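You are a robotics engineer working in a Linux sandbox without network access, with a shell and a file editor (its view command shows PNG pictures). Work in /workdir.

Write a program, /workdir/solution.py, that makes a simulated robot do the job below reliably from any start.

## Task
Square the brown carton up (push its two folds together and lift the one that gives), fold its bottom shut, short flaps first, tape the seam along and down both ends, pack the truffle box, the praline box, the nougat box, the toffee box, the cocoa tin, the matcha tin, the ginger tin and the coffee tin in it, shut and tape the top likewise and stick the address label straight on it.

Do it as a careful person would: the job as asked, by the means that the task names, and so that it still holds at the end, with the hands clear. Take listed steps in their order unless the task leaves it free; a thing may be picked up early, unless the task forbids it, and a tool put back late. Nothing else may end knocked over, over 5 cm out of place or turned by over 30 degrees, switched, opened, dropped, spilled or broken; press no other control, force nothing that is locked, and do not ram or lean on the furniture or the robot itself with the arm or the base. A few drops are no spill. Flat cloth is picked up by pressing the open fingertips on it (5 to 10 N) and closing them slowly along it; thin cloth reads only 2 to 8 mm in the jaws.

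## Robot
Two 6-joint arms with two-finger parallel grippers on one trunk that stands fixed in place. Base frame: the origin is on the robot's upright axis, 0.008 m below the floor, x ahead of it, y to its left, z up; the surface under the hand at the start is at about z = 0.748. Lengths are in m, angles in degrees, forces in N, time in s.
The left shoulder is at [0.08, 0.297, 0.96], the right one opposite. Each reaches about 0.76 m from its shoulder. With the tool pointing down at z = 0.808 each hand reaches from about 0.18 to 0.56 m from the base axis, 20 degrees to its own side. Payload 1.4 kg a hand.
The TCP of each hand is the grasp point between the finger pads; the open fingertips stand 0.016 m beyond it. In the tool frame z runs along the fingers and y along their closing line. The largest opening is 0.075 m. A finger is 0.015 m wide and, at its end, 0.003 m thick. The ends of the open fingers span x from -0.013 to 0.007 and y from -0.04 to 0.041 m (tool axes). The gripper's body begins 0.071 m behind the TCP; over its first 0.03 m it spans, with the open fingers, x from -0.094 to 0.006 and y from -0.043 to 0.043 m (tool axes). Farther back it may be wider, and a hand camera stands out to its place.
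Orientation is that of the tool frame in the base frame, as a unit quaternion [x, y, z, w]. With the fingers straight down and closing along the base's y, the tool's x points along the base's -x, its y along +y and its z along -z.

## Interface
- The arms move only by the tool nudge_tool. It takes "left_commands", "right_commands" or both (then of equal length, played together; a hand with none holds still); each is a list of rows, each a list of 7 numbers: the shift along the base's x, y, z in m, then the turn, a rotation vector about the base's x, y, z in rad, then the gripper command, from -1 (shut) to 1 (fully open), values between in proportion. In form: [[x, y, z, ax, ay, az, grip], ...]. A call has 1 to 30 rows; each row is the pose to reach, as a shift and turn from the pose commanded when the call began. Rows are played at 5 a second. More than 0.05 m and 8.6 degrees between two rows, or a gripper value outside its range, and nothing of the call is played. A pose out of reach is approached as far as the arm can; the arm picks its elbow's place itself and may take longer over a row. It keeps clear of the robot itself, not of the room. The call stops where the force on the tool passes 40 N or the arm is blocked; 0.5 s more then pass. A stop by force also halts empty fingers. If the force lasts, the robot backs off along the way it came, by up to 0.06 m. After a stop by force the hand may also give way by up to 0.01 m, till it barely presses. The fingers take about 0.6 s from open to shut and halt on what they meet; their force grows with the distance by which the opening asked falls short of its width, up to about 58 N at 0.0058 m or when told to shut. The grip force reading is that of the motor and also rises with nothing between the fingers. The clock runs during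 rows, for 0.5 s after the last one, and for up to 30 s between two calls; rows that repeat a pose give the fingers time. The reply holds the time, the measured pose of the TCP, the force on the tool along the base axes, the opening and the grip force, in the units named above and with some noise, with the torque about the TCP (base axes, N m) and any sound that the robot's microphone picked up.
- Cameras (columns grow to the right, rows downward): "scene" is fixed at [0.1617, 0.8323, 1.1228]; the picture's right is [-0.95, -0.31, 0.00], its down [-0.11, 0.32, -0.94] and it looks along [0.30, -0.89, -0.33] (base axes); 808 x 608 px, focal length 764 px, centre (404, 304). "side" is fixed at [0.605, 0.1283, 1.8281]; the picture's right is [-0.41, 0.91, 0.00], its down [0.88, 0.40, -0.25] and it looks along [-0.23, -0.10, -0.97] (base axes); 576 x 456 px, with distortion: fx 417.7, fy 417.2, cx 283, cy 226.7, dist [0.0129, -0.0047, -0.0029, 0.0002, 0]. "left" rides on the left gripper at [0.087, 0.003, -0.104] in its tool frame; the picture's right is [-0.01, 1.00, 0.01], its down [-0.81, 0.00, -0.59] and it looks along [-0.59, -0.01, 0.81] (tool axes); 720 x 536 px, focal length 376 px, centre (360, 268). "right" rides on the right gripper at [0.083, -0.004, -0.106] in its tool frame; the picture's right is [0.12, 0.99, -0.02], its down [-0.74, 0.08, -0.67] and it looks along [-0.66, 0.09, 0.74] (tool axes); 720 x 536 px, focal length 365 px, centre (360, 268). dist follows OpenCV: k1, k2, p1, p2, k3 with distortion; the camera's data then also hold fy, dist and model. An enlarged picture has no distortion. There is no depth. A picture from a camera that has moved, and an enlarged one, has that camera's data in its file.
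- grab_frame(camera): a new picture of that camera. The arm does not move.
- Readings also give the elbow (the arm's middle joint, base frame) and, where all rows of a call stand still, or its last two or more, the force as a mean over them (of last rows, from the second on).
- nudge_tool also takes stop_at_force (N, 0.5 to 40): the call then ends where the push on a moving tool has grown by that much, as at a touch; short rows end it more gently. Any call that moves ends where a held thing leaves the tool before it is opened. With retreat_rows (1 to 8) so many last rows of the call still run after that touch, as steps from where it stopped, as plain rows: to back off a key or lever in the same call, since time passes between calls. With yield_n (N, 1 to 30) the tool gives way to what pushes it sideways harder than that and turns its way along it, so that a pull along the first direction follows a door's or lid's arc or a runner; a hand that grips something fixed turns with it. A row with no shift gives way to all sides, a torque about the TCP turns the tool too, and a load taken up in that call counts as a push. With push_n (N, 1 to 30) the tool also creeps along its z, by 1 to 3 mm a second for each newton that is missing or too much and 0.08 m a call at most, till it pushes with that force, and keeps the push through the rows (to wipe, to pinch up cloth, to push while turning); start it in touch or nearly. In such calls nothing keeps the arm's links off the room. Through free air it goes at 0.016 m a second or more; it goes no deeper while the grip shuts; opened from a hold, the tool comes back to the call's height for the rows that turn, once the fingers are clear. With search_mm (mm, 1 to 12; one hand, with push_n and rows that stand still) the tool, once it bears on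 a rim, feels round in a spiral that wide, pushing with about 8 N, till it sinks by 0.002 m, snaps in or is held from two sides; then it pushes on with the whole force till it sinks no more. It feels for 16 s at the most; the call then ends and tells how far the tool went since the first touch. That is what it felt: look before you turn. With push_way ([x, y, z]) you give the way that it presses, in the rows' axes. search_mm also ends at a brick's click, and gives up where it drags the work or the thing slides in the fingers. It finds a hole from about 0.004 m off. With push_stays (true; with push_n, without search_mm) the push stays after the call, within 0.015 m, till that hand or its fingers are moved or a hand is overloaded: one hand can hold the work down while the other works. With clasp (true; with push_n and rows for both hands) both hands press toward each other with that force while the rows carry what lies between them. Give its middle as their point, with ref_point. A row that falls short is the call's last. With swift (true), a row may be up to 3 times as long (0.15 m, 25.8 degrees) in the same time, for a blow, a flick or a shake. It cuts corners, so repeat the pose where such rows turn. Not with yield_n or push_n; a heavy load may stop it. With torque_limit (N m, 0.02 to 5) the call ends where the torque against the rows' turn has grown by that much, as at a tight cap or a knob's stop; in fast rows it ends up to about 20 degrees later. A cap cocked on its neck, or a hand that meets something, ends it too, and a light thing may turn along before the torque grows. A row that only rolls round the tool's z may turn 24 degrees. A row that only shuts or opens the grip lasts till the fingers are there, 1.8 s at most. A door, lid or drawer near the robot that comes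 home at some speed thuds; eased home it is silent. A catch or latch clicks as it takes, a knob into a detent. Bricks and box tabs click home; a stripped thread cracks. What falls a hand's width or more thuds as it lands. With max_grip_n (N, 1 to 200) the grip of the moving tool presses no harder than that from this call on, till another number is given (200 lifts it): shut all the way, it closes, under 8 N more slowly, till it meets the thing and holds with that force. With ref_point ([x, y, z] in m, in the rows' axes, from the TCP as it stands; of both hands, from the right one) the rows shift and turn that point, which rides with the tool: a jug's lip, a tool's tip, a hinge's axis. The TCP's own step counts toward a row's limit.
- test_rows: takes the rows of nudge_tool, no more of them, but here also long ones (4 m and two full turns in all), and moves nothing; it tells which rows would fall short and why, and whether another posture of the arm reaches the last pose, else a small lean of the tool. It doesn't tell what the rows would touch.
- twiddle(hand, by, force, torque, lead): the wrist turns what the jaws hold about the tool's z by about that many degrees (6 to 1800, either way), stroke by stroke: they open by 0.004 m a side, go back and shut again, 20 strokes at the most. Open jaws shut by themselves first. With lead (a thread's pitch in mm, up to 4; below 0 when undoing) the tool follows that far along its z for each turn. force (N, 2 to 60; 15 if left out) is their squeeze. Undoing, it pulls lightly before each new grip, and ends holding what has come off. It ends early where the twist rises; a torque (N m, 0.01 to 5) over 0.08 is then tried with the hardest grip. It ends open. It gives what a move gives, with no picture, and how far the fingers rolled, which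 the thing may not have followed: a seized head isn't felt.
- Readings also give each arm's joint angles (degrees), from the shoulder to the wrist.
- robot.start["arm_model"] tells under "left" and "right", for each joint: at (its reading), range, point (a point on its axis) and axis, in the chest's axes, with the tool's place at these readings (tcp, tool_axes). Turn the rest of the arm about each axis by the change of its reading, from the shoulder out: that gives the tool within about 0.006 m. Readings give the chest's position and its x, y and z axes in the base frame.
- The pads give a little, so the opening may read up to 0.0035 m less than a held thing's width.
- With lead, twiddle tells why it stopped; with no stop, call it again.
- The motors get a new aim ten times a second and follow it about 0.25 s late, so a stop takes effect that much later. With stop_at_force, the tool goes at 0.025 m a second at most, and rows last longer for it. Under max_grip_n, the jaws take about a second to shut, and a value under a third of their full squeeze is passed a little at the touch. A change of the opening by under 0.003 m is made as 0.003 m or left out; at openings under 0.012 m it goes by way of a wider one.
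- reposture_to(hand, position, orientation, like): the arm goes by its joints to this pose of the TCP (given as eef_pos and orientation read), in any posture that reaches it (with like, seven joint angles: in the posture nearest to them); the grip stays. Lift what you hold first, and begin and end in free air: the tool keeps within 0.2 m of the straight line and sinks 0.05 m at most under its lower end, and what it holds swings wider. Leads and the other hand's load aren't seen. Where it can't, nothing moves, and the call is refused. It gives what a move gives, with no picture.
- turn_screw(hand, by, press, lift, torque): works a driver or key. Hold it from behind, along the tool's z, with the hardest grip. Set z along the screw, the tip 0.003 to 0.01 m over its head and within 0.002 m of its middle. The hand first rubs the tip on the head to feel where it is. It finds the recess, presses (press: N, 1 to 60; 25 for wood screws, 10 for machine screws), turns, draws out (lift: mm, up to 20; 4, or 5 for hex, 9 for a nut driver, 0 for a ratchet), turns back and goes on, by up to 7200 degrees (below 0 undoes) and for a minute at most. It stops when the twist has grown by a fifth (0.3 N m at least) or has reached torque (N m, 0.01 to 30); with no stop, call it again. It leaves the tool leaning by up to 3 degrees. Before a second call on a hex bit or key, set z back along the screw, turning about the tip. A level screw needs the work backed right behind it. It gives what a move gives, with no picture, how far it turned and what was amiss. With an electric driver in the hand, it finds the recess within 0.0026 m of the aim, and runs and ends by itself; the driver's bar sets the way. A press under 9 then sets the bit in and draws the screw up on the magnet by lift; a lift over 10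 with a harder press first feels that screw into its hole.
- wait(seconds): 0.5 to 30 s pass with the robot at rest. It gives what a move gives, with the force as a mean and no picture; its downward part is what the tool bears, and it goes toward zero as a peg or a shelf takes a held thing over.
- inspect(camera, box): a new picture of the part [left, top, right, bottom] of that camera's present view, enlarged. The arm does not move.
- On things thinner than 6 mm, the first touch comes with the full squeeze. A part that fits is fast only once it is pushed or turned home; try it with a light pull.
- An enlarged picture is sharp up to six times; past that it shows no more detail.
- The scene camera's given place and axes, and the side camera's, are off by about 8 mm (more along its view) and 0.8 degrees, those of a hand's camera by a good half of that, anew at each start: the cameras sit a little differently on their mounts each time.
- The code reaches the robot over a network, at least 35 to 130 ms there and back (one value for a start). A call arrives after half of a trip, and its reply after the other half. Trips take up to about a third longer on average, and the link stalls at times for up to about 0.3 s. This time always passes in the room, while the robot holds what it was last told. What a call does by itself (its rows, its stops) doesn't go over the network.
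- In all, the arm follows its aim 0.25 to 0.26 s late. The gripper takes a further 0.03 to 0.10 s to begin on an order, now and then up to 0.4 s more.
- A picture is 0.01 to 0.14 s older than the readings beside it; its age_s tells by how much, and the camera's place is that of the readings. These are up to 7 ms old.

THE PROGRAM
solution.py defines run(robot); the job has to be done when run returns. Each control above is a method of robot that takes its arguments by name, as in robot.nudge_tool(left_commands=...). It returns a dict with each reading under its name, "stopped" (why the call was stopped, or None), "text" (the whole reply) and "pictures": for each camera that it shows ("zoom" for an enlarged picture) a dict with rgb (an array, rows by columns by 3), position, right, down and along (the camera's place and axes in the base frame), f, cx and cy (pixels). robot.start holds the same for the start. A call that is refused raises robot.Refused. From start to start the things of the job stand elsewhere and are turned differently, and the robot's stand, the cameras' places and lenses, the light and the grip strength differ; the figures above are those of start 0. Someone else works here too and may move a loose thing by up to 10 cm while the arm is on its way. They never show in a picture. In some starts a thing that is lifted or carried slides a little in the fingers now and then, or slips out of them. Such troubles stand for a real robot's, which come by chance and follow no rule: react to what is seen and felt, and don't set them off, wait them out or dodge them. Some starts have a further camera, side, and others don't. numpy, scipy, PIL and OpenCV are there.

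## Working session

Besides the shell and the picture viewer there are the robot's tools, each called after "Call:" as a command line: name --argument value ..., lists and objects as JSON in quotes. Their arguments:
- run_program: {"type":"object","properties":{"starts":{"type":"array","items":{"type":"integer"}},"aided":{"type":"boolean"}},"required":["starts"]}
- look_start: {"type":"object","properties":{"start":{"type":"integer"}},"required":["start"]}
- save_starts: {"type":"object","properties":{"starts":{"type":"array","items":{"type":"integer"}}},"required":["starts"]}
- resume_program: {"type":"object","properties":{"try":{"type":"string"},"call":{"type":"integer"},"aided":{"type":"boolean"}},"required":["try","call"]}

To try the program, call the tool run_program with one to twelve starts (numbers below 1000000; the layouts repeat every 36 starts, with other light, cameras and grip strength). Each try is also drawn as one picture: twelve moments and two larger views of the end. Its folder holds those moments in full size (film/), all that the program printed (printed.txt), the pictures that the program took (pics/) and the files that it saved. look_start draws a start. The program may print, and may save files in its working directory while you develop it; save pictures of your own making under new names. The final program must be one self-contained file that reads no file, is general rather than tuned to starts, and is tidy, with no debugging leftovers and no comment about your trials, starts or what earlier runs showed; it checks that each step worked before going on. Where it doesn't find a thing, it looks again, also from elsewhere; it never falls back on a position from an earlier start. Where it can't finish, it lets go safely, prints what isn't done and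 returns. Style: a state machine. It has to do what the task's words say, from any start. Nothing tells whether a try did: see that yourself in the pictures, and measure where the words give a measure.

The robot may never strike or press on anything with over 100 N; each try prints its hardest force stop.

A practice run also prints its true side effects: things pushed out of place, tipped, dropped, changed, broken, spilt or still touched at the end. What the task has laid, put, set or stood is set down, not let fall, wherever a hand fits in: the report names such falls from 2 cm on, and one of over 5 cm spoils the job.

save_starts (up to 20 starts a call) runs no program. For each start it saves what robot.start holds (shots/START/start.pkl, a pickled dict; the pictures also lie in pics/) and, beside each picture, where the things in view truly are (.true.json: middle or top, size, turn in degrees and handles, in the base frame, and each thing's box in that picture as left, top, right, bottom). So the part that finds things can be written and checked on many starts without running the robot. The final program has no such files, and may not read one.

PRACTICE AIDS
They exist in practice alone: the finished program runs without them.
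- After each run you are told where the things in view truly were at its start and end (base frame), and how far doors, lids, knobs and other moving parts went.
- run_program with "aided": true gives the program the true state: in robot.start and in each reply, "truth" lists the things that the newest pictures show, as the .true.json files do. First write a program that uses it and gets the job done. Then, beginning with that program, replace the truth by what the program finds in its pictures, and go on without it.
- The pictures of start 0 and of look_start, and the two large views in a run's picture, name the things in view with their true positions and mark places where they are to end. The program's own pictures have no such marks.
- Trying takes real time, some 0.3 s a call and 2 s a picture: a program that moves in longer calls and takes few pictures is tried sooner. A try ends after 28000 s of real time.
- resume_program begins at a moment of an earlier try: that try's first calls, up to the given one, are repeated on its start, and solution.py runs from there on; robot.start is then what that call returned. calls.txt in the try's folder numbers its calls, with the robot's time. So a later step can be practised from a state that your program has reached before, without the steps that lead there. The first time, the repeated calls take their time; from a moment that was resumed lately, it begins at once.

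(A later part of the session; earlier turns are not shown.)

Call:
run_program --starts '[672,673,638,639,640,641,642,643,644,645,646,647]'

```text
start 672: the program ran to its end; ended at 1757 s after 1082 calls; force stops 0; side effects: none; picture: runs/136_start672/film.png
truly, at the start (base frame, m): brown carton middle [0.421, -0.076, 0.732], turned -75.0 degrees; truffle box middle [0.463, 0.389, 0.749], turned -94.0 degrees; brown carton inside top [0.378, -0.087, 0.814], turned -75.0 degrees; praline box middle [0.681, -0.093, 0.749], turned 97.0 degrees; nougat box middle [0.47, 0.148, 0.749], turned 78.0 degrees; toffee box middle [0.592, 0.35, 0.749], turned -115.0 degrees; cocoa tin middle [0.679, 0.21, 0.749], turned 123.0 degrees; matcha tin middle [0.431, 0.28, 0.749], turned 174.0 degrees; ginger tin middle [0.595, 0.132, 0.749], turned 145.0 degrees; coffee tin middle [0.401, 0.159, 0.749], turned 60.0 degrees; address label middle [0.43, -0.578, 0.806], turned -118.0 degrees; brown carton left bottom flap middle [0.328, -0.064, 0.739], turned to 0.0 degrees (shut 90.0, open 0.0); brown carton front bottom flap middle [0.333, -0.099, 0.732], turned to 0.0 degrees (shut 90.0, open 0.0); brown carton left wall middle [0.412, -0.042, 0.739], turned to 2.0 degrees (shut 90.0, open 0.0); brown carton back bottom flap middle [0.374, -0.254, 0.742], turned to 0.0 degrees (shut 90.0, open 0.0); brown carton left top flap middle [0.497, -0.019, 0.739], turned to 0.0 degrees (shut 90.0, open 0.0)
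truly, at the end (base frame, m): brown carton middle [0.524, -0.054, 0.783], turned -40.0 degrees; truffle box middle [0.527, -0.092, 0.755], turned 140.0 degrees; brown carton inside top [0.471, -0.117, 0.738], turned -40.0 degrees; praline box middle [0.49, -0.059, 0.755], turned -130.0 degrees; toffee box middle [0.425, -0.137, 0.755], turned -39.0 degrees; cocoa tin middle [0.45, -0.149, 0.791], turned -123.0 degrees; matcha tin middle [0.493, -0.133, 0.755], turned 132.0 degrees; ginger tin middle [0.457, -0.099, 0.755], turned -90.0 degrees; coffee tin middle [0.5, -0.087, 0.791], turned -19.0 degrees; address label middle [0.447, -0.151, 0.836], turned 50.0 degrees; red tape gun middle [0.433, -0.412, 0.76], turned -27.0 degrees; label feeder middle [0.459, -0.593, 0.768], turned -118.0 degrees; brown carton back wall middle [0.423, -0.183, 0.783], turned to 92.4 degrees (shut 90.0, open 0.0); brown carton back top flap middle [0.449, -0.152, 0.834], turned to 90.3 degrees (shut 90.0, open 0.0); brown carton right top flap middle [0.531, -0.169, 0.827], turned to 93.4 degrees (shut 90.0, open 0.0); brown carton right wall middle [0.563, -0.194, 0.783], turned to 87.6 degrees (shut 90.0, open 0.0)
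truly, parts that move: brown carton left bottom flap turns from 90 (shut) to 0 (open) degrees: 0 at the start, 0 to 151.6 on the way, 89.7 at the end; brown carton front bottom flap turns from 90 (shut) to 0 (open) degrees: 0 at the start, -0.4 to 90.3 on the way, 90 at the end; brown carton left wall turns from 90 (shut) to 0 (open) degrees: 2 at the start, 2 to 125.6 on the way, 87.6 at the end; brown carton back bottom flap turns from 90 (shut) to 0 (open) degrees: 0 at the start, -13.2 to 90.4 on the way, 90 at the end; brown carton left top flap turns from 90 (shut) to 0 (open) degrees: 0 at the start, -0.4 to 160.2 on the way, 93.5 at the end; brown carton right bottom flap turns from 90 (shut) to 0 (open) degrees: -0 at the start, -0.3 to 161.9 on the way, 89.7 at the end; brown carton back wall turns from 90 (shut) to 0 (open) degrees: 178 at the start, 45 to 178 on the way, 92.4 at the end; brown carton back top flap turns from 90 (shut) to 0 (open) degrees: 0 at the start, -2.8 to 90.4 on the way, 90.3 at the end
pack: something lies where the ginger tin is to go
The carton is packed, taped and labelled.

start 673: the program ran to its end; ended at 1666 s after 1014 calls; force stops 0; side effects: none; picture: runs/136_start673/film.png
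truly, at the start (base frame, m): brown carton middle [0.527, 0.136, 0.747], turned -109.0 degrees; truffle box middle [0.686, 0.039, 0.763], turned 100.0 degrees; brown carton inside top [0.485, 0.151, 0.829], turned -109.0 degrees; praline box middle [0.639, 0.302, 0.763], turned 132.0 degrees; nougat box middle [0.361, 0.156, 0.763], turned 175.0 degrees; toffee box middle [0.732, 0.2, 0.763], turned 33.0 degrees; cocoa tin middle [0.543, 0.365, 0.764], turned -73.0 degrees; matcha tin middle [0.655, 0.394, 0.764], turned -110.0 degrees; ginger tin middle [0.464, 0.41, 0.764], turned 73.0 degrees; coffee tin middle [0.399, 0.478, 0.764], turned -46.0 degrees; address label middle [0.546, -0.455, 0.821], turned -90.0 degrees; brown carton right bottom flap middle [0.381, -0.02, 0.75], turned to -0.0 degrees (shut 90.0, open 0.0); brown carton back bottom flap middle [0.389, 0.015, 0.757], turned to 0.0 degrees (shut 90.0, open 0.0); brown carton back wall middle [0.475, -0.015, 0.757], turned to 178.0 degrees (shut 90.0, open 0.0); brown carton left bottom flap middle [0.456, 0.198, 0.754], turned to 0.0 degrees (shut 90.0, open 0.0); brown carton front bottom flap middle [0.441, 0.166, 0.747], turned to 0.0 degrees (shut 90.0, open 0.0)
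truly, at the end (base frame, m): brown carton middle [0.421, -0.201, 0.798], turned 134.0 degrees; truffle box middle [0.533, -0.117, 0.769], turned 45.0 degrees; brown carton inside top [0.479, -0.143, 0.753], turned 134.0 degrees; praline box middle [0.417, -0.16, 0.77], turned -136.0 degrees; nougat box middle [0.497, -0.082, 0.769], turned -45.0 degrees; toffee box middle [0.451, -0.196, 0.769], turned -46.0 degrees; cocoa tin middle [0.45, -0.173, 0.806], turned -54.0 degrees; matcha tin middle [0.502, -0.111, 0.806], turned 118.0 degrees; coffee tin middle [0.456, -0.123, 0.77], turned 91.0 degrees; address label middle [0.448, -0.18, 0.85], turned 45.0 degrees; brown carton front top flap middle [0.45, -0.172, 0.848], turned to 90.4 degrees (shut 90.0, open 0.0); label feeder middle [0.579, -0.454, 0.783], turned -90.0 degrees; brown carton left top flap middle [0.529, -0.197, 0.838], turned to 99.6 degrees (shut 90.0, open 0.0); brown carton left wall middle [0.558, -0.225, 0.798], turned to 87.6 degrees (shut 90.0, open 0.0); brown carton front bottom flap middle [0.45, -0.172, 0.747], turned to 90.0 degrees (shut 90.0, open 0.0); brown carton right top flap middle [0.425, -0.085, 0.843], turned to 92.3 degrees (shut 90.0, open 0.0)
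truly, parts that move: brown carton right bottom flap turns from 90 (shut) to 0 (open) degrees: -0 at the start, -0.5 to 163.7 on the way, 89.8 at the end; brown carton back bottom flap turns from 90 (shut) to 0 (open) degrees: 0 at the start, -10.1 to 90.4 on the way, 90 at the end; brown carton back wall turns from 90 (shut) to 0 (open) degrees: 178 at the start, 86.1 to 178 on the way, 92.4 at the end; brown carton left bottom flap turns from 90 (shut) to 0 (open) degrees: 0 at the start, 0 to 157.9 on the way, 89.7 at the end; brown carton front bottom flap turns from 90 (shut) to 0 (open) degrees: 0 at the start, -0.8 to 90.3 on the way, 90 at the end; brown carton back top flap turns from 90 (shut) to 0 (open) degrees: 0 at the start, -0.3 to 90.3 on the way, 90.3 at the end; brown carton right wall turns from 90 (shut) to 0 (open) degrees: 2 at the start, 2 to 135 on the way, 87.6 at the end; brown carton right top flap turns from 90 (shut) to 0 (open) degrees: -0 at the start, -0 to 162.5 on the way, 92.3 at the end
pack: the toffee box has shifted
The carton is packed, taped and labelled.

start 638: the program ran to its end; ended at 1701 s after 1003 calls; force stops 0; side effects: none; picture: runs/136_start638/film.png
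truly, at the start (base frame, m): brown carton middle [0.368, 0.076, 0.751], turned -84.0 degrees; truffle box middle [0.613, 0.291, 0.767], turned -138.0 degrees; brown carton inside top [0.323, 0.071, 0.832], turned -84.0 degrees; praline box middle [0.349, 0.437, 0.767], turned -14.0 degrees; nougat box middle [0.427, 0.247, 0.767], turned 138.0 degrees; toffee box middle [0.426, 0.348, 0.767], turned -135.0 degrees; cocoa tin middle [0.57, 0.423, 0.767], turned -94.0 degrees; matcha tin middle [0.566, 0.063, 0.767], turned -149.0 degrees; ginger tin middle [0.238, 0.243, 0.767], turned 96.0 degrees; coffee tin middle [0.339, 0.364, 0.767], turned 118.0 degrees; address label middle [0.442, -0.429, 0.824], turned -87.0 degrees; label feeder middle [0.475, -0.427, 0.786], turned -87.0 degrees; red tape gun middle [0.436, -0.284, 0.778], turned 30.0 degrees; brown carton left bottom flap middle [0.277, 0.102, 0.757], turned to 0.0 degrees (shut 90.0, open 0.0); brown carton right bottom flap middle [0.3, -0.127, 0.753], turned to -0.0 degrees (shut 90.0, open 0.0); brown carton left wall middle [0.364, 0.111, 0.757], turned to 2.0 degrees (shut 90.0, open 0.0)
truly, at the end (base frame, m): brown carton middle [0.434, -0.125, 0.801], turned 136.0 degrees; truffle box middle [0.466, -0.121, 0.772], turned 137.0 degrees; brown carton inside top [0.491, -0.066, 0.757], turned 136.0 degrees; praline box middle [0.508, -0.008, 0.773], turned 47.0 degrees; nougat box middle [0.43, -0.086, 0.773], turned -133.0 degrees; toffee box middle [0.546, -0.041, 0.773], turned 137.0 degrees; cocoa tin middle [0.508, -0.079, 0.773], turned -141.0 degrees; matcha tin middle [0.463, -0.098, 0.809], turned -55.0 degrees; ginger tin middle [0.52, -0.039, 0.809], turned -21.0 degrees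; coffee tin middle [0.47, -0.047, 0.773], turned -111.0 degrees; address label middle [0.456, -0.097, 0.854], turned 47.0 degrees; label feeder middle [0.475, -0.427, 0.786], turned -87.0 degrees; red tape gun middle [0.435, -0.287, 0.778], turned 31.0 degrees; brown carton front top flap middle [0.463, -0.096, 0.852], turned to 90.4 degrees (shut 90.0, open 0.0); brown carton left top flap middle [0.543, -0.118, 0.843], turned to 96.8 degrees (shut 90.0, open 0.0); brown carton left wall middle [0.573, -0.145, 0.801], turned to 87.6 degrees (shut 90.0, open 0.0)
truly, parts that move: brown carton left bottom flap turns from 90 (shut) to 0 (open) degrees: 0 at the start, -0.4 to 165.4 on the way, 89.7 at the end; brown carton right bottom flap turns from 90 (shut) to 0 (open) degrees: -0 at the start, -0.2 to 157.4 on the way, 89.8 at the end; brown carton left wall turns from 90 (shut) to 0 (open) degrees: 2 at the start, 2 to 135 on the way, 87.6 at the end; brown carton back bottom flap turns from 90 (shut) to 0 (open) degrees: 0 at the start, -11.6 to 90.4 on the way, 90 at the end; brown carton back wall turns from 90 (shut) to 0 (open) degrees: 178 at the start, 86.6 to 178 on the way, 92.4 at the end; brown carton right wall turns from 90 (shut) to 0 (open) degrees: 2 at the start, 2 to 127.5 on the way, 87.6 at the end; brown carton back top flap turns from 90 (shut) to 0 (open) degrees: 0 at the start, -9.9 to 90.2 on the way, 90.2 at the end; brown carton left top flap turns from 90 (shut) to 0 (open) degrees: 0 at the start, -1.4 to 169.8 on the way, 96.8 at the end
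The carton is packed, taped and labelled.

start 639: the program ran to its end; ended at 1681 s after 1049 calls; force stops 0; side effects: none; picture: runs/136_start639/film.png
truly, at the start (base frame, m): brown carton middle [0.438, 0.101, 0.746], turned -84.0 degrees; truffle box middle [0.389, 0.475, 0.762], turned -126.0 degrees; brown carton inside top [0.394, 0.097, 0.827], turned -84.0 degrees; praline box middle [0.511, 0.475, 0.762], turned -4.0 degrees; nougat box middle [0.366, 0.341, 0.762], turned -140.0 degrees; toffee box middle [0.627, 0.365, 0.762], turned 12.0 degrees; cocoa tin middle [0.577, 0.423, 0.762], turned 15.0 degrees; matcha tin middle [0.515, 0.276, 0.762], turned 48.0 degrees; ginger tin middle [0.611, 0.287, 0.762], turned 78.0 degrees; coffee tin middle [0.642, 0.114, 0.762], turned 85.0 degrees; address label middle [0.514, -0.4, 0.819], turned -85.0 degrees; label feeder middle [0.547, -0.398, 0.781], turned -85.0 degrees; red tape gun middle [0.501, -0.265, 0.773], turned 23.0 degrees; brown carton left bottom flap middle [0.347, 0.127, 0.752], turned to 0.0 degrees (shut 90.0, open 0.0); brown carton left wall middle [0.434, 0.136, 0.752], turned to 2.0 degrees (shut 90.0, open 0.0); brown carton right bottom flap middle [0.371, -0.102, 0.748], turned to -0.0 degrees (shut 90.0, open 0.0)
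truly, at the end (base frame, m): brown carton middle [0.578, 0.001, 0.796], turned -44.0 degrees; truffle box middle [0.579, -0.037, 0.768], turned -132.0 degrees; brown carton inside top [0.521, -0.057, 0.752], turned -44.0 degrees; praline box middle [0.5, -0.116, 0.768], turned -134.0 degrees; nougat box middle [0.464, -0.081, 0.768], turned -44.0 degrees; toffee box middle [0.544, -0.002, 0.768], turned 138.0 degrees; cocoa tin middle [0.552, -0.033, 0.804], turned -112.0 degrees; matcha tin middle [0.503, -0.043, 0.768], turned 179.0 degrees; ginger tin middle [0.496, -0.093, 0.804], turned 149.0 degrees; coffee tin middle [0.539, -0.077, 0.768], turned 34.0 degrees; address label middle [0.493, -0.09, 0.849], turned 44.0 degrees; label feeder middle [0.547, -0.398, 0.781], turned -85.0 degrees; red tape gun middle [0.491, -0.282, 0.773], turned 7.0 degrees; brown carton back wall middle [0.468, -0.12, 0.796], turned to 92.0 degrees (shut 90.0, open 0.0); brown carton back top flap middle [0.496, -0.091, 0.847], turned to 90.2 degrees (shut 90.0, open 0.0)
truly, parts that move: brown carton left bottom flap turns from 90 (shut) to 0 (open) degrees: 0 at the start, 0 to 159.7 on the way, 89.7 at the end; brown carton left wall turns from 90 (shut) to 0 (open) degrees: 2 at the start, 2 to 135 on the way, 88 at the end; brown carton right bottom flap turns from 90 (shut) to 0 (open) degrees: -0 at the start, -0.1 to 155.5 on the way, 89.7 at the end; brown carton back bottom flap turns from 90 (shut) to 0 (open) degrees: 0 at the start, -14.6 to 90.3 on the way, 90 at the end; brown carton right wall turns from 90 (shut) to 0 (open) degrees: 2 at the start, 2 to 126.7 on the way, 88 at the end; brown carton back wall turns from 90 (shut) to 0 (open) degrees: 178 at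 the start, 76.9 to 178 on the way, 92 at the end; brown carton front bottom flap turns from 90 (shut) to 0 (open) degrees: 0 at the start, 0 to 90.3 on the way, 90 at the end; brown carton left top flap turns from 90 (shut) to 0 (open) degrees: 0 at the start, -0.8 to 159 on the way, 91.9 at the end
pack: the truffle box slipped from the jaws
pack: the ginger tin slipped from the jaws
return_gun: the tape gun slipped from the jaws
The carton is packed, taped and labelled.

start 640: the program ran to its end; ended at 1783 s after 1037 calls; force stops 0; side effects: none; picture: runs/136_start640/film.png
truly, at the start (base frame, m): brown carton middle [0.381, 0.019, 0.751], turned -68.0 degrees; truffle box middle [0.379, 0.187, 0.767], turned -93.0 degrees; brown carton inside top [0.339, 0.002, 0.832], turned -68.0 degrees; praline box middle [0.692, 0.33, 0.767], turned -11.0 degrees; nougat box middle [0.425, 0.339, 0.767], turned 37.0 degrees; toffee box middle [0.572, 0.175, 0.767], turned 150.0 degrees; cocoa tin middle [0.326, 0.375, 0.767], turned 83.0 degrees; matcha tin middle [0.297, 0.467, 0.767], turned 72.0 degrees; ginger tin middle [0.524, 0.466, 0.767], turned -157.0 degrees; coffee tin middle [0.479, 0.259, 0.767], turned 141.0 degrees; address label middle [0.492, -0.46, 0.824], turned -85.0 degrees; brown carton left bottom flap middle [0.287, 0.018, 0.757], turned to 0.0 degrees (shut 90.0, open 0.0); brown carton front bottom flap middle [0.296, -0.016, 0.751], turned to 0.0 degrees (shut 90.0, open 0.0); brown carton left wall middle [0.367, 0.051, 0.757], turned to 2.0 degrees (shut 90.0, open 0.0); brown carton back bottom flap middle [0.357, -0.164, 0.76], turned to 0.0 degrees (shut 90.0, open 0.0); brown carton back wall middle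 [0.442, -0.129, 0.76], turned to 178.0 degrees (shut 90.0, open 0.0)
truly, at the end (base frame, m): brown carton middle [0.431, -0.19, 0.801], turned -41.0 degrees; truffle box middle [0.5, -0.067, 0.773], turned 50.0 degrees; brown carton inside top [0.484, -0.128, 0.846], turned -41.0 degrees; praline box middle [0.428, -0.154, 0.773], turned 50.0 degrees; nougat box middle [0.538, -0.099, 0.773], turned -40.0 degrees; toffee box middle [0.465, -0.186, 0.773], turned 50.0 degrees; cocoa tin middle [0.465, -0.108, 0.773], turned -138.0 degrees; matcha tin middle [0.503, -0.14, 0.773], turned -10.0 degrees; ginger tin middle [0.461, -0.163, 0.809], turned -156.0 degrees; coffee tin middle [0.511, -0.096, 0.809], turned 81.0 degrees; address label middle [0.449, -0.161, 0.854], turned 49.0 degrees; label feeder middle [0.525, -0.457, 0.786], turned -85.0 degrees; brown carton front bottom flap middle [0.458, -0.159, 0.852], turned to 90.3 degrees (shut 90.0, open 0.0); red tape gun middle [0.548, -0.309, 0.778], turned -1.0 degrees; brown carton right bottom flap middle [0.539, -0.177, 0.846], turned to 93.5 degrees (shut 90.0, open 0.0); brown carton front top flap middle [0.458, -0.159, 0.751], turned to 90.0 degrees (shut 90.0, open 0.0)
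truly, parts that move: brown carton left bottom flap turns from 90 (shut) to 0 (open) degrees: 0 at the start, 0 to 162.8 on the way, 92.6 at the end; brown carton front bottom flap turns from 90 (shut) to 0 (open) degrees: 0 at the start, 0 to 90.4 on the way, 90.3 at the end; brown carton left wall turns from 90 (shut) to 0 (open) degrees: 2 at the start, 2 to 130.9 on the way, 92 at the end; brown carton back bottom flap turns from 90 (shut) to 0 (open) degrees: 0 at the start, -7.3 to 90.4 on the way, 90.3 at the end; brown carton back wall turns from 90 (shut) to 0 (open) degrees: 178 at the start, 87.7 to 178 on the way, 88 at the end; brown carton right bottom flap turns from 90 (shut) to 0 (open) degrees: -0 at the start, -1.1 to 164.5 on the way, 93.5 at the end; brown carton right wall turns from 90 (shut) to 0 (open) degrees: 2 at the start, 2 to 130.9 on the way, 92 at the end; brown carton left top flap turns from 90 (shut) to 0 (open) degrees: 0 at the start, 0 to 157.4 on the way, 89.7 at the end
stand: the hand does not get down to the nougat box
stand: the carton has shifted
The carton is packed, taped and labelled.

start 641: the program ran to its end; ended at 1861 s after 1135 calls; force stops 0; side effects: none; picture: runs/136_start641/film.png
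truly, at the start (base frame, m): brown carton middle [0.481, 0.122, 0.735], turned -85.0 degrees; truffle box middle [0.572, 0.372, 0.752], turned -8.0 degrees; brown carton inside top [0.436, 0.118, 0.817], turned -85.0 degrees; praline box middle [0.702, 0.487, 0.752], turned -157.0 degrees; nougat box middle [0.53, 0.457, 0.752], turned -74.0 degrees; toffee box middle [0.708, 0.259, 0.752], turned -58.0 degrees; cocoa tin middle [0.468, 0.55, 0.752], turned -94.0 degrees; matcha tin middle [0.689, 0.134, 0.752], turned -71.0 degrees; ginger tin middle [0.78, 0.372, 0.752], turned -69.0 degrees; coffee tin middle [0.785, 0.259, 0.752], turned 143.0 degrees; address label middle [0.509, -0.443, 0.809], turned -78.0 degrees; brown carton back bottom flap middle [0.405, -0.046, 0.745], turned to 0.0 degrees (shut 90.0, open 0.0); brown carton left bottom flap middle [0.39, 0.149, 0.742], turned to 0.0 degrees (shut 90.0, open 0.0); brown carton right bottom flap middle [0.412, -0.08, 0.738], turned to -0.0 degrees (shut 90.0, open 0.0); brown carton front bottom flap middle [0.39, 0.114, 0.735], turned to 0.0 degrees (shut 90.0, open 0.0); brown carton left wall middle [0.477, 0.157, 0.742], turned to 2.0 degrees (shut 90.0, open 0.0)
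truly, at the end (base frame, m): brown carton middle [0.547, 0.02, 0.786], turned -45.0 degrees; truffle box middle [0.468, -0.097, 0.757], turned -134.0 degrees; brown carton inside top [0.49, -0.038, 0.741], turned -45.0 degrees; praline box middle [0.509, 0.02, 0.758], turned -43.0 degrees; nougat box middle [0.545, -0.015, 0.757], turned -133.0 degrees; toffee box middle [0.433, -0.062, 0.758], turned 46.0 degrees; cocoa tin middle [0.465, -0.074, 0.794], turned -97.0 degrees; matcha tin middle [0.47, -0.024, 0.758], turned 60.0 degrees; ginger tin middle [0.52, -0.012, 0.794], turned -145.0 degrees; coffee tin middle [0.507, -0.056, 0.758], turned 102.0 degrees; address label middle [0.461, -0.068, 0.838], turned 46.0 degrees; label feeder middle [0.541, -0.436, 0.771], turned -78.0 degrees; red tape gun middle [0.541, -0.245, 0.763], turned 7.0 degrees; brown carton back wall middle [0.437, -0.101, 0.786], turned to 92.4 degrees (shut 90.0, open 0.0); brown carton back top flap middle [0.465, -0.072, 0.836], turned to 90.3 degrees (shut 90.0, open 0.0)
truly, parts that move: brown carton back bottom flap turns from 90 (shut) to 0 (open) degrees: 0 at the start, -14 to 90.3 on the way, 90 at the end; brown carton left bottom flap turns from 90 (shut) to 0 (open) degrees: 0 at the start, -0.2 to 155.7 on the way, 89.7 at the end; brown carton right bottom flap turns from 90 (shut) to 0 (open) degrees: -0 at the start, -0.4 to 159.1 on the way, 89.7 at the end; brown carton front bottom flap turns from 90 (shut) to 0 (open) degrees: 0 at the start, -0.8 to 90.3 on the way, 90.1 at the end; brown carton left wall turns from 90 (shut) to 0 (open) degrees: 2 at the start, 2 to 131 on the way, 87.6 at the end; brown carton back wall turns from 90 (shut) to 0 (open) degrees: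 178 at the start, 49 to 178 on the way, 92.4 at the end; brown carton right wall turns from 90 (shut) to 0 (open) degrees: 2 at the start, 2 to 135 on the way, 87.6 at the end; brown carton back top flap turns from 90 (shut) to 0 (open) degrees: 0 at the start, -1 to 90.4 on the way, 90.3 at the end
gather: the left hand does not reach [0.697 0.487 0.764]
The carton is packed, taped and labelled.

start 642: the program ran to its end; ended at 1642 s after 972 calls; force stops 0; side effects: none; picture: runs/136_start642/film.png
truly, at the start (base frame, m): brown carton middle [0.39, 0.069, 0.738], turned -101.0 degrees; truffle box middle [0.362, 0.352, 0.754], turned -36.0 degrees; brown carton inside top [0.346, 0.077, 0.82], turned -101.0 degrees; praline box middle [0.487, 0.391, 0.754], turned 33.0 degrees; nougat box middle [0.599, 0.165, 0.754], turned 120.0 degrees; toffee box middle [0.597, 0.056, 0.754], turned -127.0 degrees; cocoa tin middle [0.658, 0.309, 0.755], turned -170.0 degrees; matcha tin middle [0.532, 0.216, 0.755], turned -5.0 degrees; ginger tin middle [0.396, 0.432, 0.755], turned -103.0 degrees; coffee tin middle [0.552, -0.086, 0.755], turned 165.0 degrees; address label middle [0.349, -0.485, 0.812], turned -95.0 degrees; label feeder middle [0.382, -0.487, 0.774], turned -95.0 degrees; red tape gun middle [0.398, -0.341, 0.765], turned 13.0 degrees; brown carton left bottom flap middle [0.311, 0.12, 0.745], turned to 0.0 degrees (shut 90.0, open 0.0); brown carton left wall middle [0.397, 0.103, 0.745], turned to 2.0 degrees (shut 90.0, open 0.0); brown carton front bottom flap middle [0.301, 0.087, 0.738], turned to 0.0 degrees (shut 90.0, open 0.0)
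truly, at the end (base frame, m): brown carton middle [0.487, -0.081, 0.789], turned -77.0 degrees; truffle box middle [0.347, -0.089, 0.761], turned 14.0 degrees; brown carton inside top [0.407, -0.1, 0.744], turned -77.0 degrees; nougat box middle [0.466, -0.111, 0.76], turned -75.0 degrees; toffee box middle [0.456, -0.063, 0.76], turned 15.0 degrees; cocoa tin middle [0.445, -0.096, 0.797], turned 89.0 degrees; matcha tin middle [0.4, -0.078, 0.761], turned 99.0 degrees; ginger tin middle [0.413, -0.126, 0.761], turned -176.0 degrees; coffee tin middle [0.367, -0.119, 0.797], turned -110.0 degrees; address label middle [0.367, -0.115, 0.841], turned 13.0 degrees; label feeder middle [0.382, -0.487, 0.774], turned -95.0 degrees; red tape gun middle [0.4, -0.348, 0.765], turned 5.0 degrees; brown carton right wall middle [0.434, -0.217, 0.789], turned to 87.7 degrees (shut 90.0, open 0.0); brown carton right top flap middle [0.424, -0.177, 0.832], turned to 95.4 degrees (shut 90.0, open 0.0); brown carton back top flap middle [0.368, -0.115, 0.839], turned to 90.3 degrees (shut 90.0, open 0.0); brown carton back wall middle [0.329, -0.124, 0.789], turned to 92.3 degrees (shut 90.0, open 0.0)
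truly, parts that move: brown carton left bottom flap turns from 90 (shut) to 0 (open) degrees: 0 at the start, -0.5 to 164.3 on the way, 89.7 at the end; brown carton left wall turns from 90 (shut) to 0 (open) degrees: 2 at the start, 2 to 135 on the way, 87.7 at the end; brown carton front bottom flap turns from 90 (shut) to 0 (open) degrees: 0 at the start, 0 to 90.4 on the way, 90 at the end; brown carton back wall turns from 90 (shut) to 0 (open) degrees: 178 at the start, 85.5 to 178 on the way, 92.3 at the end; brown carton back bottom flap turns from 90 (shut) to 0 (open) degrees: 0 at the start, -11.7 to 90.3 on the way, 90 at the end; brown carton right wall turns from 90 (shut) to 0 (open) degrees: 2 at the start, 2 to 130.3 on the way, 87.7 at the end; brown carton right bottom flap turns from 90 (shut) to 0 (open) degrees: -0 at the start, -0.1 to 156.8 on the way, 89.7 at the end; brown carton right top flap turns from 90 (shut) to 0 (open) degrees: -0 at the start, -1.7 to 166.7 on the way, 95.4 at the end
The carton is packed, taped and labelled.

start 643: the program ran to its end; ended at 1657 s after 986 calls; force stops 0; side effects: none; picture: runs/136_start643/film.png
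truly, at the start (base frame, m): brown carton middle [0.409, -0.014, 0.75], turned -75.0 degrees; truffle box middle [0.419, 0.433, 0.767], turned 177.0 degrees; brown carton inside top [0.366, -0.026, 0.832], turned -75.0 degrees; praline box middle [0.45, 0.174, 0.767], turned -85.0 degrees; nougat box middle [0.738, 0.262, 0.767], turned 127.0 degrees; toffee box middle [0.344, 0.223, 0.767], turned -122.0 degrees; cocoa tin middle [0.47, 0.318, 0.767], turned 56.0 degrees; matcha tin middle [0.704, 0.101, 0.767], turned -100.0 degrees; ginger tin middle [0.632, 0.275, 0.767], turned 116.0 degrees; coffee tin middle [0.524, 0.245, 0.767], turned -28.0 degrees; address label middle [0.426, -0.521, 0.824], turned -96.0 degrees; brown carton left bottom flap middle [0.315, -0.003, 0.757], turned to 0.0 degrees (shut 90.0, open 0.0); brown carton front bottom flap middle [0.321, -0.038, 0.75], turned to 0.0 degrees (shut 90.0, open 0.0); brown carton left wall middle [0.4, 0.02, 0.757], turned to 2.0 degrees (shut 90.0, open 0.0); brown carton back bottom flap middle [0.362, -0.192, 0.76], turned to 0.0 degrees (shut 90.0, open 0.0); brown carton right bottom flap middle [0.375, -0.225, 0.753], turned to -0.0 degrees (shut 90.0, open 0.0)
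truly, at the end (base frame, m): brown carton middle [0.427, -0.185, 0.801], turned 137.0 degrees; truffle box middle [0.422, -0.146, 0.773], turned -42.0 degrees; brown carton inside top [0.482, -0.125, 0.756], turned 137.0 degrees; praline box middle [0.498, -0.063, 0.773], turned 49.0 degrees; nougat box middle [0.465, -0.172, 0.772], turned 48.0 degrees; toffee box middle [0.534, -0.097, 0.773], turned 139.0 degrees; cocoa tin middle [0.503, -0.132, 0.773], turned 10.0 degrees; matcha tin middle [0.462, -0.105, 0.773], turned 34.0 degrees; ginger tin middle [0.507, -0.092, 0.809], turned -19.0 degrees; coffee tin middle [0.456, -0.158, 0.809], turned -9.0 degrees; address label middle [0.448, -0.155, 0.854], turned 49.0 degrees; red tape gun middle [0.419, -0.379, 0.778], turned 15.0 degrees; label feeder middle [0.459, -0.525, 0.786], turned -96.0 degrees; brown carton front top flap middle [0.454, -0.156, 0.852], turned to 90.3 degrees (shut 90.0, open 0.0); brown carton left top flap middle [0.535, -0.176, 0.844], turned to 94.9 degrees (shut 90.0, open 0.0); brown carton front bottom flap middle [0.454, -0.156, 0.75], turned to 90.0 degrees (shut 90.0, open 0.0)
truly, parts that move: brown carton left bottom flap turns from 90 (shut) to 0 (open) degrees: 0 at the start, 0 to 152.9 on the way, 89.7 at the end; brown carton front bottom flap turns from 90 (shut) to 0 (open) degrees: 0 at the start, -0.1 to 90.3 on the way, 90 at the end; brown carton left wall turns from 90 (shut) to 0 (open) degrees: 2 at the start, 2 to 127 on the way, 87.6 at the end; brown carton back bottom flap turns from 90 (shut) to 0 (open) degrees: 0 at the start, -17.8 to 90.3 on the way, 90 at the end; brown carton right bottom flap turns from 90 (shut) to 0 (open) degrees: -0 at the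 start, -0.6 to 153.8 on the way, 89.8 at the end; brown carton back wall turns from 90 (shut) to 0 (open) degrees: 178 at the start, 85.6 to 178 on the way, 92.4 at the end; brown carton right top flap turns from 90 (shut) to 0 (open) degrees: -0 at the start, -0.1 to 163.8 on the way, 94.5 at the end; brown carton left top flap turns from 90 (shut) to 0 (open) degrees: 0 at the start, -2.3 to 163.4 on the way, 94.9 at the end
The carton is packed, taped and labelled.

start 644: the program ran to its end; ended at 1585 s after 943 calls; force stops 0; side effects: none; picture: runs/136_start644/film.png
truly, at the start (base frame, m): brown carton middle [0.37, 0.072, 0.749], turned -99.0 degrees; truffle box middle [0.584, 0.193, 0.765], turned 109.0 degrees; brown carton inside top [0.326, 0.079, 0.831], turned -99.0 degrees; praline box middle [0.435, 0.389, 0.765], turned -170.0 degrees; nougat box middle [0.245, 0.447, 0.765], turned 14.0 degrees; toffee box middle [0.347, 0.428, 0.765], turned 40.0 degrees; cocoa tin middle [0.523, -0.079, 0.766], turned 65.0 degrees; matcha tin middle [0.55, 0.396, 0.766], turned 85.0 degrees; ginger tin middle [0.3, 0.348, 0.766], turned 175.0 degrees; coffee tin middle [0.321, 0.24, 0.766], turned -114.0 degrees; address label middle [0.352, -0.456, 0.822], turned -95.0 degrees; label feeder middle [0.385, -0.459, 0.785], turned -95.0 degrees; red tape gun middle [0.374, -0.306, 0.776], turned 17.0 degrees; brown carton left bottom flap middle [0.289, 0.121, 0.756], turned to 0.0 degrees (shut 90.0, open 0.0); brown carton front bottom flap middle [0.279, 0.087, 0.749], turned to 0.0 degrees (shut 90.0, open 0.0); brown carton right wall middle [0.339, -0.12, 0.752], turned to 2.0 degrees (shut 90.0, open 0.0)
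truly, at the end (base frame, m): brown carton middle [0.316, -0.08, 0.8], turned 119.0 degrees; truffle box middle [0.446, -0.032, 0.771], turned 30.0 degrees; brown carton inside top [0.388, -0.041, 0.755], turned 119.0 degrees; praline box middle [0.348, -0.086, 0.771], turned 120.0 degrees; nougat box middle [0.424, 0.012, 0.771], turned 30.0 degrees; cocoa tin middle [0.397, -0.056, 0.771], turned 3.0 degrees; matcha tin middle [0.353, -0.063, 0.807], turned 64.0 degrees; ginger tin middle [0.375, -0.012, 0.772], turned -71.0 degrees; coffee tin middle [0.42, -0.016, 0.807], turned 123.0 degrees; address label middle [0.348, -0.06, 0.852], turned 30.0 degrees; label feeder middle [0.384, -0.459, 0.785], turned -95.0 degrees; red tape gun middle [0.369, -0.309, 0.776], turned 17.0 degrees; brown carton left wall middle [0.443, -0.14, 0.8], turned to 87.6 degrees (shut 90.0, open 0.0); brown carton left top flap middle [0.422, -0.105, 0.841], turned to 97.3 degrees (shut 90.0, open 0.0); brown carton front top flap middle [0.352, -0.061, 0.85], turned to 90.4 degrees (shut 90.0, open 0.0); brown carton right wall middle [0.329, 0.064, 0.8], turned to 87.6 degrees (shut 90.0, open 0.0)
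truly, parts that move: brown carton left bottom flap turns from 90 (shut) to 0 (open) degrees: 0 at the start, -0.5 to 166.8 on the way, 89.7 at the end; brown carton front bottom flap turns from 90 (shut) to 0 (open) degrees: 0 at the start, -1 to 90.4 on the way, 90 at the end; brown carton right wall turns from 90 (shut) to 0 (open) degrees: 2 at the start, 2 to 131.6 on the way, 87.6 at the end; brown carton back wall turns from 90 (shut) to 0 (open) degrees: 178 at the start, 85.7 to 178 on the way, 92.4 at the end; brown carton back bottom flap turns from 90 (shut) to 0 (open) degrees: 0 at the start, -15.1 to 90.3 on the way, 90 at the end; brown carton right bottom flap turns from 90 (shut) to 0 (open) degrees: -0 at the start, -0.1 to 172 on the way, 89.7 at the end; brown carton back top flap turns from 90 (shut) to 0 (open) degrees: 0 at the start, -9 to 90.4 on the way, 90.4 at the end; brown carton left wall turns from 90 (shut) to 0 (open) degrees: 2 at the start, 2 to 135 on the way, 87.6 at the end
The carton is packed, taped and labelled.

start 645: the program ran to its end; ended at 1674 s after 996 calls; force stops 0; side effects: none; picture: runs/136_start645/film.png
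truly, at the start (base frame, m): brown carton middle [0.29, 0.116, 0.743], turned -86.0 degrees; truffle box middle [0.475, 0.221, 0.76], turned -66.0 degrees; brown carton inside top [0.246, 0.113, 0.825], turned -86.0 degrees; praline box middle [0.356, 0.323, 0.76], turned -7.0 degrees; nougat box middle [0.219, 0.418, 0.76], turned 72.0 degrees; toffee box middle [0.417, 0.427, 0.76], turned -120.0 degrees; cocoa tin middle [0.247, 0.345, 0.76], turned -44.0 degrees; matcha tin middle [0.544, 0.325, 0.76], turned 111.0 degrees; ginger tin middle [0.483, 0.076, 0.76], turned 41.0 degrees; coffee tin middle [0.593, 0.208, 0.76], turned -74.0 degrees; address label middle [0.29, -0.502, 0.817], turned -62.0 degrees; brown carton back wall middle [0.301, -0.043, 0.753], turned to 178.0 degrees (shut 90.0, open 0.0); brown carton back bottom flap middle [0.21, -0.05, 0.753], turned to 0.0 degrees (shut 90.0, open 0.0); brown carton right wall middle [0.304, -0.079, 0.746], turned to 2.0 degrees (shut 90.0, open 0.0); brown carton right bottom flap middle [0.216, -0.084, 0.746], turned to -0.0 degrees (shut 90.0, open 0.0); brown carton back top flap middle [0.392, -0.037, 0.753], turned to 0.0 degrees (shut 90.0, open 0.0)
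truly, at the end (base frame, m): brown carton middle [0.33, -0.122, 0.794], turned 106.0 degrees; truffle box middle [0.456, -0.059, 0.765], turned 17.0 degrees; brown carton inside top [0.409, -0.1, 0.75], turned 106.0 degrees; praline box middle [0.347, -0.09, 0.766], turned 107.0 degrees; nougat box middle [0.361, -0.138, 0.766], turned -73.0 degrees; cocoa tin middle [0.449, -0.085, 0.802], turned 171.0 degrees; matcha tin middle [0.371, -0.119, 0.802], turned 82.0 degrees; coffee tin middle [0.418, -0.122, 0.766], turned -155.0 degrees; address label middle [0.367, -0.111, 0.847], turned 17.0 degrees; label feeder middle [0.319, -0.486, 0.779], turned -62.0 degrees; red tape gun middle [0.46, -0.31, 0.771], turned -29.0 degrees; brown carton left wall middle [0.44, -0.209, 0.794], turned to 87.6 degrees (shut 90.0, open 0.0); brown carton left top flap middle [0.427, -0.171, 0.836], turned to 96.7 degrees (shut 90.0, open 0.0); brown carton front top flap middle [0.369, -0.111, 0.845], turned to 90.4 degrees (shut 90.0, open 0.0); brown carton left bottom flap middle [0.427, -0.17, 0.747], turned to 89.7 degrees (shut 90.0, open 0.0); brown carton back top flap middle [0.446, -0.082, 0.844], turned to 90.4 degrees (shut 90.0, open 0.0)
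truly, parts that move: brown carton back wall turns from 90 (shut) to 0 (open) degrees: 178 at the start, 85.6 to 178 on the way, 92.4 at the end; brown carton back bottom flap turns from 90 (shut) to 0 (open) degrees: 0 at the start, -16.2 to 90.3 on the way, 90 at the end; brown carton right wall turns from 90 (shut) to 0 (open) degrees: 2 at the start, 2 to 132.1 on the way, 87.6 at the end; brown carton right bottom flap turns from 90 (shut) to 0 (open) degrees: -0 at the start, -0.1 to 157.1 on the way, 89.7 at the end; brown carton back top flap turns from 90 (shut) to 0 (open) degrees: 0 at the start, -8.6 to 90.5 on the way, 90.4 at the end; brown carton right top flap turns from 90 (shut) to 0 (open) degrees: -0 at the start, -0 to 167 on the way, 97.5 at the end; brown carton left top flap turns from 90 (shut) to 0 (open) degrees: 0 at the start, -1.1 to 169.5 on the way, 96.7 at the end; brown carton left wall turns from 90 (shut) to 0 (open) degrees: 2 at the start, 2 to 135 on the way, 87.6 at the end
square: the folds did not give
pack: the nougat box has shifted
The carton is packed, taped and labelled.

start 646: the program ran to its end; ended at 1869 s after 1097 calls; force stops 0; side effects: none; picture: runs/136_start646/film.png
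truly, at the start (base frame, m): brown carton middle [0.366, 0.129, 0.738], turned -79.0 degrees; truffle box middle [0.6, 0.187, 0.755], turned 103.0 degrees; brown carton inside top [0.322, 0.12, 0.82], turned -79.0 degrees; praline box middle [0.594, 0.009, 0.755], turned 1.0 degrees; nougat box middle [0.522, 0.569, 0.755], turned 151.0 degrees; toffee box middle [0.616, 0.306, 0.755], turned -65.0 degrees; cocoa tin middle [0.472, 0.304, 0.755], turned 21.0 degrees; matcha tin middle [0.356, 0.379, 0.755], turned -92.0 degrees; ginger tin middle [0.587, 0.373, 0.755], turned 33.0 degrees; coffee tin middle [0.349, 0.308, 0.755], turned -180.0 degrees; address label middle [0.486, -0.43, 0.812], turned -57.0 degrees; brown carton back bottom flap middle [0.308, -0.046, 0.748], turned to 0.0 degrees (shut 90.0, open 0.0); brown carton front bottom flap middle [0.276, 0.111, 0.738], turned to 0.0 degrees (shut 90.0, open 0.0); brown carton back wall middle [0.398, -0.028, 0.748], turned to 178.0 degrees (shut 90.0, open 0.0); brown carton left bottom flap middle [0.273, 0.146, 0.745], turned to 0.0 degrees (shut 90.0, open 0.0); brown carton left wall middle [0.359, 0.163, 0.745], turned to 2.0 degrees (shut 90.0, open 0.0)
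truly, at the end (base frame, m): brown carton middle [0.584, -0.016, 0.789], turned -47.0 degrees; truffle box middle [0.503, -0.132, 0.76], turned -46.0 degrees; brown carton inside top [0.525, -0.073, 0.745], turned -47.0 degrees; praline box middle [0.469, -0.096, 0.761], turned 134.0 degrees; nougat box middle [0.585, -0.054, 0.761], turned 44.0 degrees; toffee box middle [0.551, -0.019, 0.76], turned -46.0 degrees; cocoa tin middle [0.546, -0.092, 0.761], turned -20.0 degrees; matcha tin middle [0.512, -0.057, 0.761], turned -21.0 degrees; ginger tin middle [0.503, -0.108, 0.797], turned 38.0 degrees; coffee tin middle [0.556, -0.048, 0.797], turned 109.0 degrees; address label middle [0.497, -0.105, 0.842], turned 43.0 degrees; label feeder middle [0.513, -0.412, 0.774], turned -57.0 degrees; red tape gun middle [0.421, -0.229, 0.766], turned 10.0 degrees; brown carton back wall middle [0.47, -0.133, 0.789], turned to 92.4 degrees (shut 90.0, open 0.0); brown carton back top flap middle [0.499, -0.105, 0.84], turned to 90.3 degrees (shut 90.0, open 0.0)
truly, parts that move: brown carton back bottom flap turns from 90 (shut) to 0 (open) degrees: 0 at the start, -11.7 to 90.3 on the way, 90 at the end; brown carton front bottom flap turns from 90 (shut) to 0 (open) degrees: 0 at the start, -0.4 to 90.4 on the way, 90 at the end; brown carton back wall turns from 90 (shut) to 0 (open) degrees: 178 at the start, 89.7 to 178 on the way, 92.4 at the end; brown carton left bottom flap turns from 90 (shut) to 0 (open) degrees: 0 at the start, -0.5 to 160.6 on the way, 89.7 at the end; brown carton left wall turns from 90 (shut) to 0 (open) degrees: 2 at the start, 2 to 134.7 on the way, 87.6 at the end; brown carton back top flap turns from 90 (shut) to 0 (open) degrees: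 0 at the start, -8.2 to 90.4 on the way, 90.3 at the end; brown carton left top flap turns from 90 (shut) to 0 (open) degrees: 0 at the start, -0.3 to 166.2 on the way, 93 at the end; brown carton front top flap turns from 90 (shut) to 0 (open) degrees: 0 at the start, 0 to 90.4 on the way, 90.3 at the end
pack: the truffle box slipped from the jaws
pack: the matcha tin was not where it had been
The carton is packed, taped and labelled.

start 647: the program ran to its end; ended at 1686 s after 1033 calls; force stops 0; side effects: none; picture: runs/136_start647/film.png
truly, at the start (base frame, m): brown carton middle [0.493, 0.072, 0.746], turned -88.0 degrees; truffle box middle [0.439, 0.458, 0.762], turned -116.0 degrees; brown carton inside top [0.449, 0.07, 0.828], turned -88.0 degrees; praline box middle [0.724, 0.125, 0.762], turned -57.0 degrees; nougat box middle [0.55, 0.353, 0.762], turned -70.0 degrees; toffee box middle [0.396, 0.24, 0.762], turned 36.0 degrees; cocoa tin middle [0.357, 0.401, 0.763], turned -117.0 degrees; matcha tin middle [0.747, 0.272, 0.763], turned -55.0 degrees; ginger tin middle [0.563, 0.437, 0.763], turned -90.0 degrees; coffee tin middle [0.663, 0.452, 0.763], turned 84.0 degrees; address label middle [0.485, -0.421, 0.819], turned -94.0 degrees; brown carton back bottom flap middle [0.407, -0.091, 0.755], turned to 0.0 degrees (shut 90.0, open 0.0); brown carton front bottom flap middle [0.402, 0.069, 0.746], turned to 0.0 degrees (shut 90.0, open 0.0); brown carton left bottom flap middle [0.405, 0.104, 0.753], turned to 0.0 degrees (shut 90.0, open 0.0); brown carton right bottom flap middle [0.412, -0.126, 0.749], turned to -0.0 degrees (shut 90.0, open 0.0); brown carton back wall middle [0.498, -0.088, 0.755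], turned to 178.0 degrees (shut 90.0, open 0.0)
truly, at the end (base frame, m): brown carton middle [0.543, -0.011, 0.797], turned -45.0 degrees; truffle box middle [0.429, -0.092, 0.768], turned -45.0 degrees; brown carton inside top [0.485, -0.068, 0.752], turned -45.0 degrees; praline box middle [0.542, -0.047, 0.768], turned -135.0 degrees; nougat box middle [0.463, -0.127, 0.768], turned -135.0 degrees; toffee box middle [0.508, -0.011, 0.768], turned 135.0 degrees; cocoa tin middle [0.467, -0.053, 0.769], turned 13.0 degrees; matcha tin middle [0.515, -0.04, 0.804], turned 127.0 degrees; ginger tin middle [0.457, -0.1, 0.804], turned 115.0 degrees; coffee tin middle [0.504, -0.086, 0.768], turned 38.0 degrees; address label middle [0.457, -0.105, 0.849], turned 43.0 degrees; label feeder middle [0.518, -0.424, 0.782], turned -94.0 degrees; red tape gun middle [0.495, -0.284, 0.773], turned 4.0 degrees; brown carton back wall middle [0.431, -0.13, 0.797], turned to 92.2 degrees (shut 90.0, open 0.0); brown carton back top flap middle [0.46, -0.101, 0.847], turned to 90.3 degrees (shut 90.0, open 0.0); brown carton right top flap middle [0.54, -0.126, 0.84], turned to 94.6 degrees (shut 90.0, open 0.0)
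truly, parts that move: brown carton back bottom flap turns from 90 (shut) to 0 (open) degrees: 0 at the start, -12.8 to 90.3 on the way, 90 at the end; brown carton front bottom flap turns from 90 (shut) to 0 (open) degrees: 0 at the start, -0.1 to 90.3 on the way, 90 at the end; brown carton left bottom flap turns from 90 (shut) to 0 (open) degrees: 0 at the start, 0 to 153.2 on the way, 89.7 at the end; brown carton right bottom flap turns from 90 (shut) to 0 (open) degrees: -0 at the start, -0 to 155.4 on the way, 89.7 at the end; brown carton back wall turns from 90 (shut) to 0 (open) degrees: 178 at the start, 85.7 to 178 on the way, 92.2 at the end; brown carton right wall turns from 90 (shut) to 0 (open) degrees: 2 at the start, 2 to 135 on the way, 87.8 at the end; brown carton left wall turns from 90 (shut) to 0 (open) degrees: 2 at the start, 2 to 129.8 on the way, 87.8 at the end; brown carton left top flap turns from 90 (shut) to 0 (open) degrees: 0 at the start, -0.5 to 164.8 on the way, 95.9 at the end
gather: the coffee tin was not where it had been
gather: the left hand does not reach [0.743 0.268 0.785]
pack: the praline box has shifted
The carton is packed, taped and labelled.
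```

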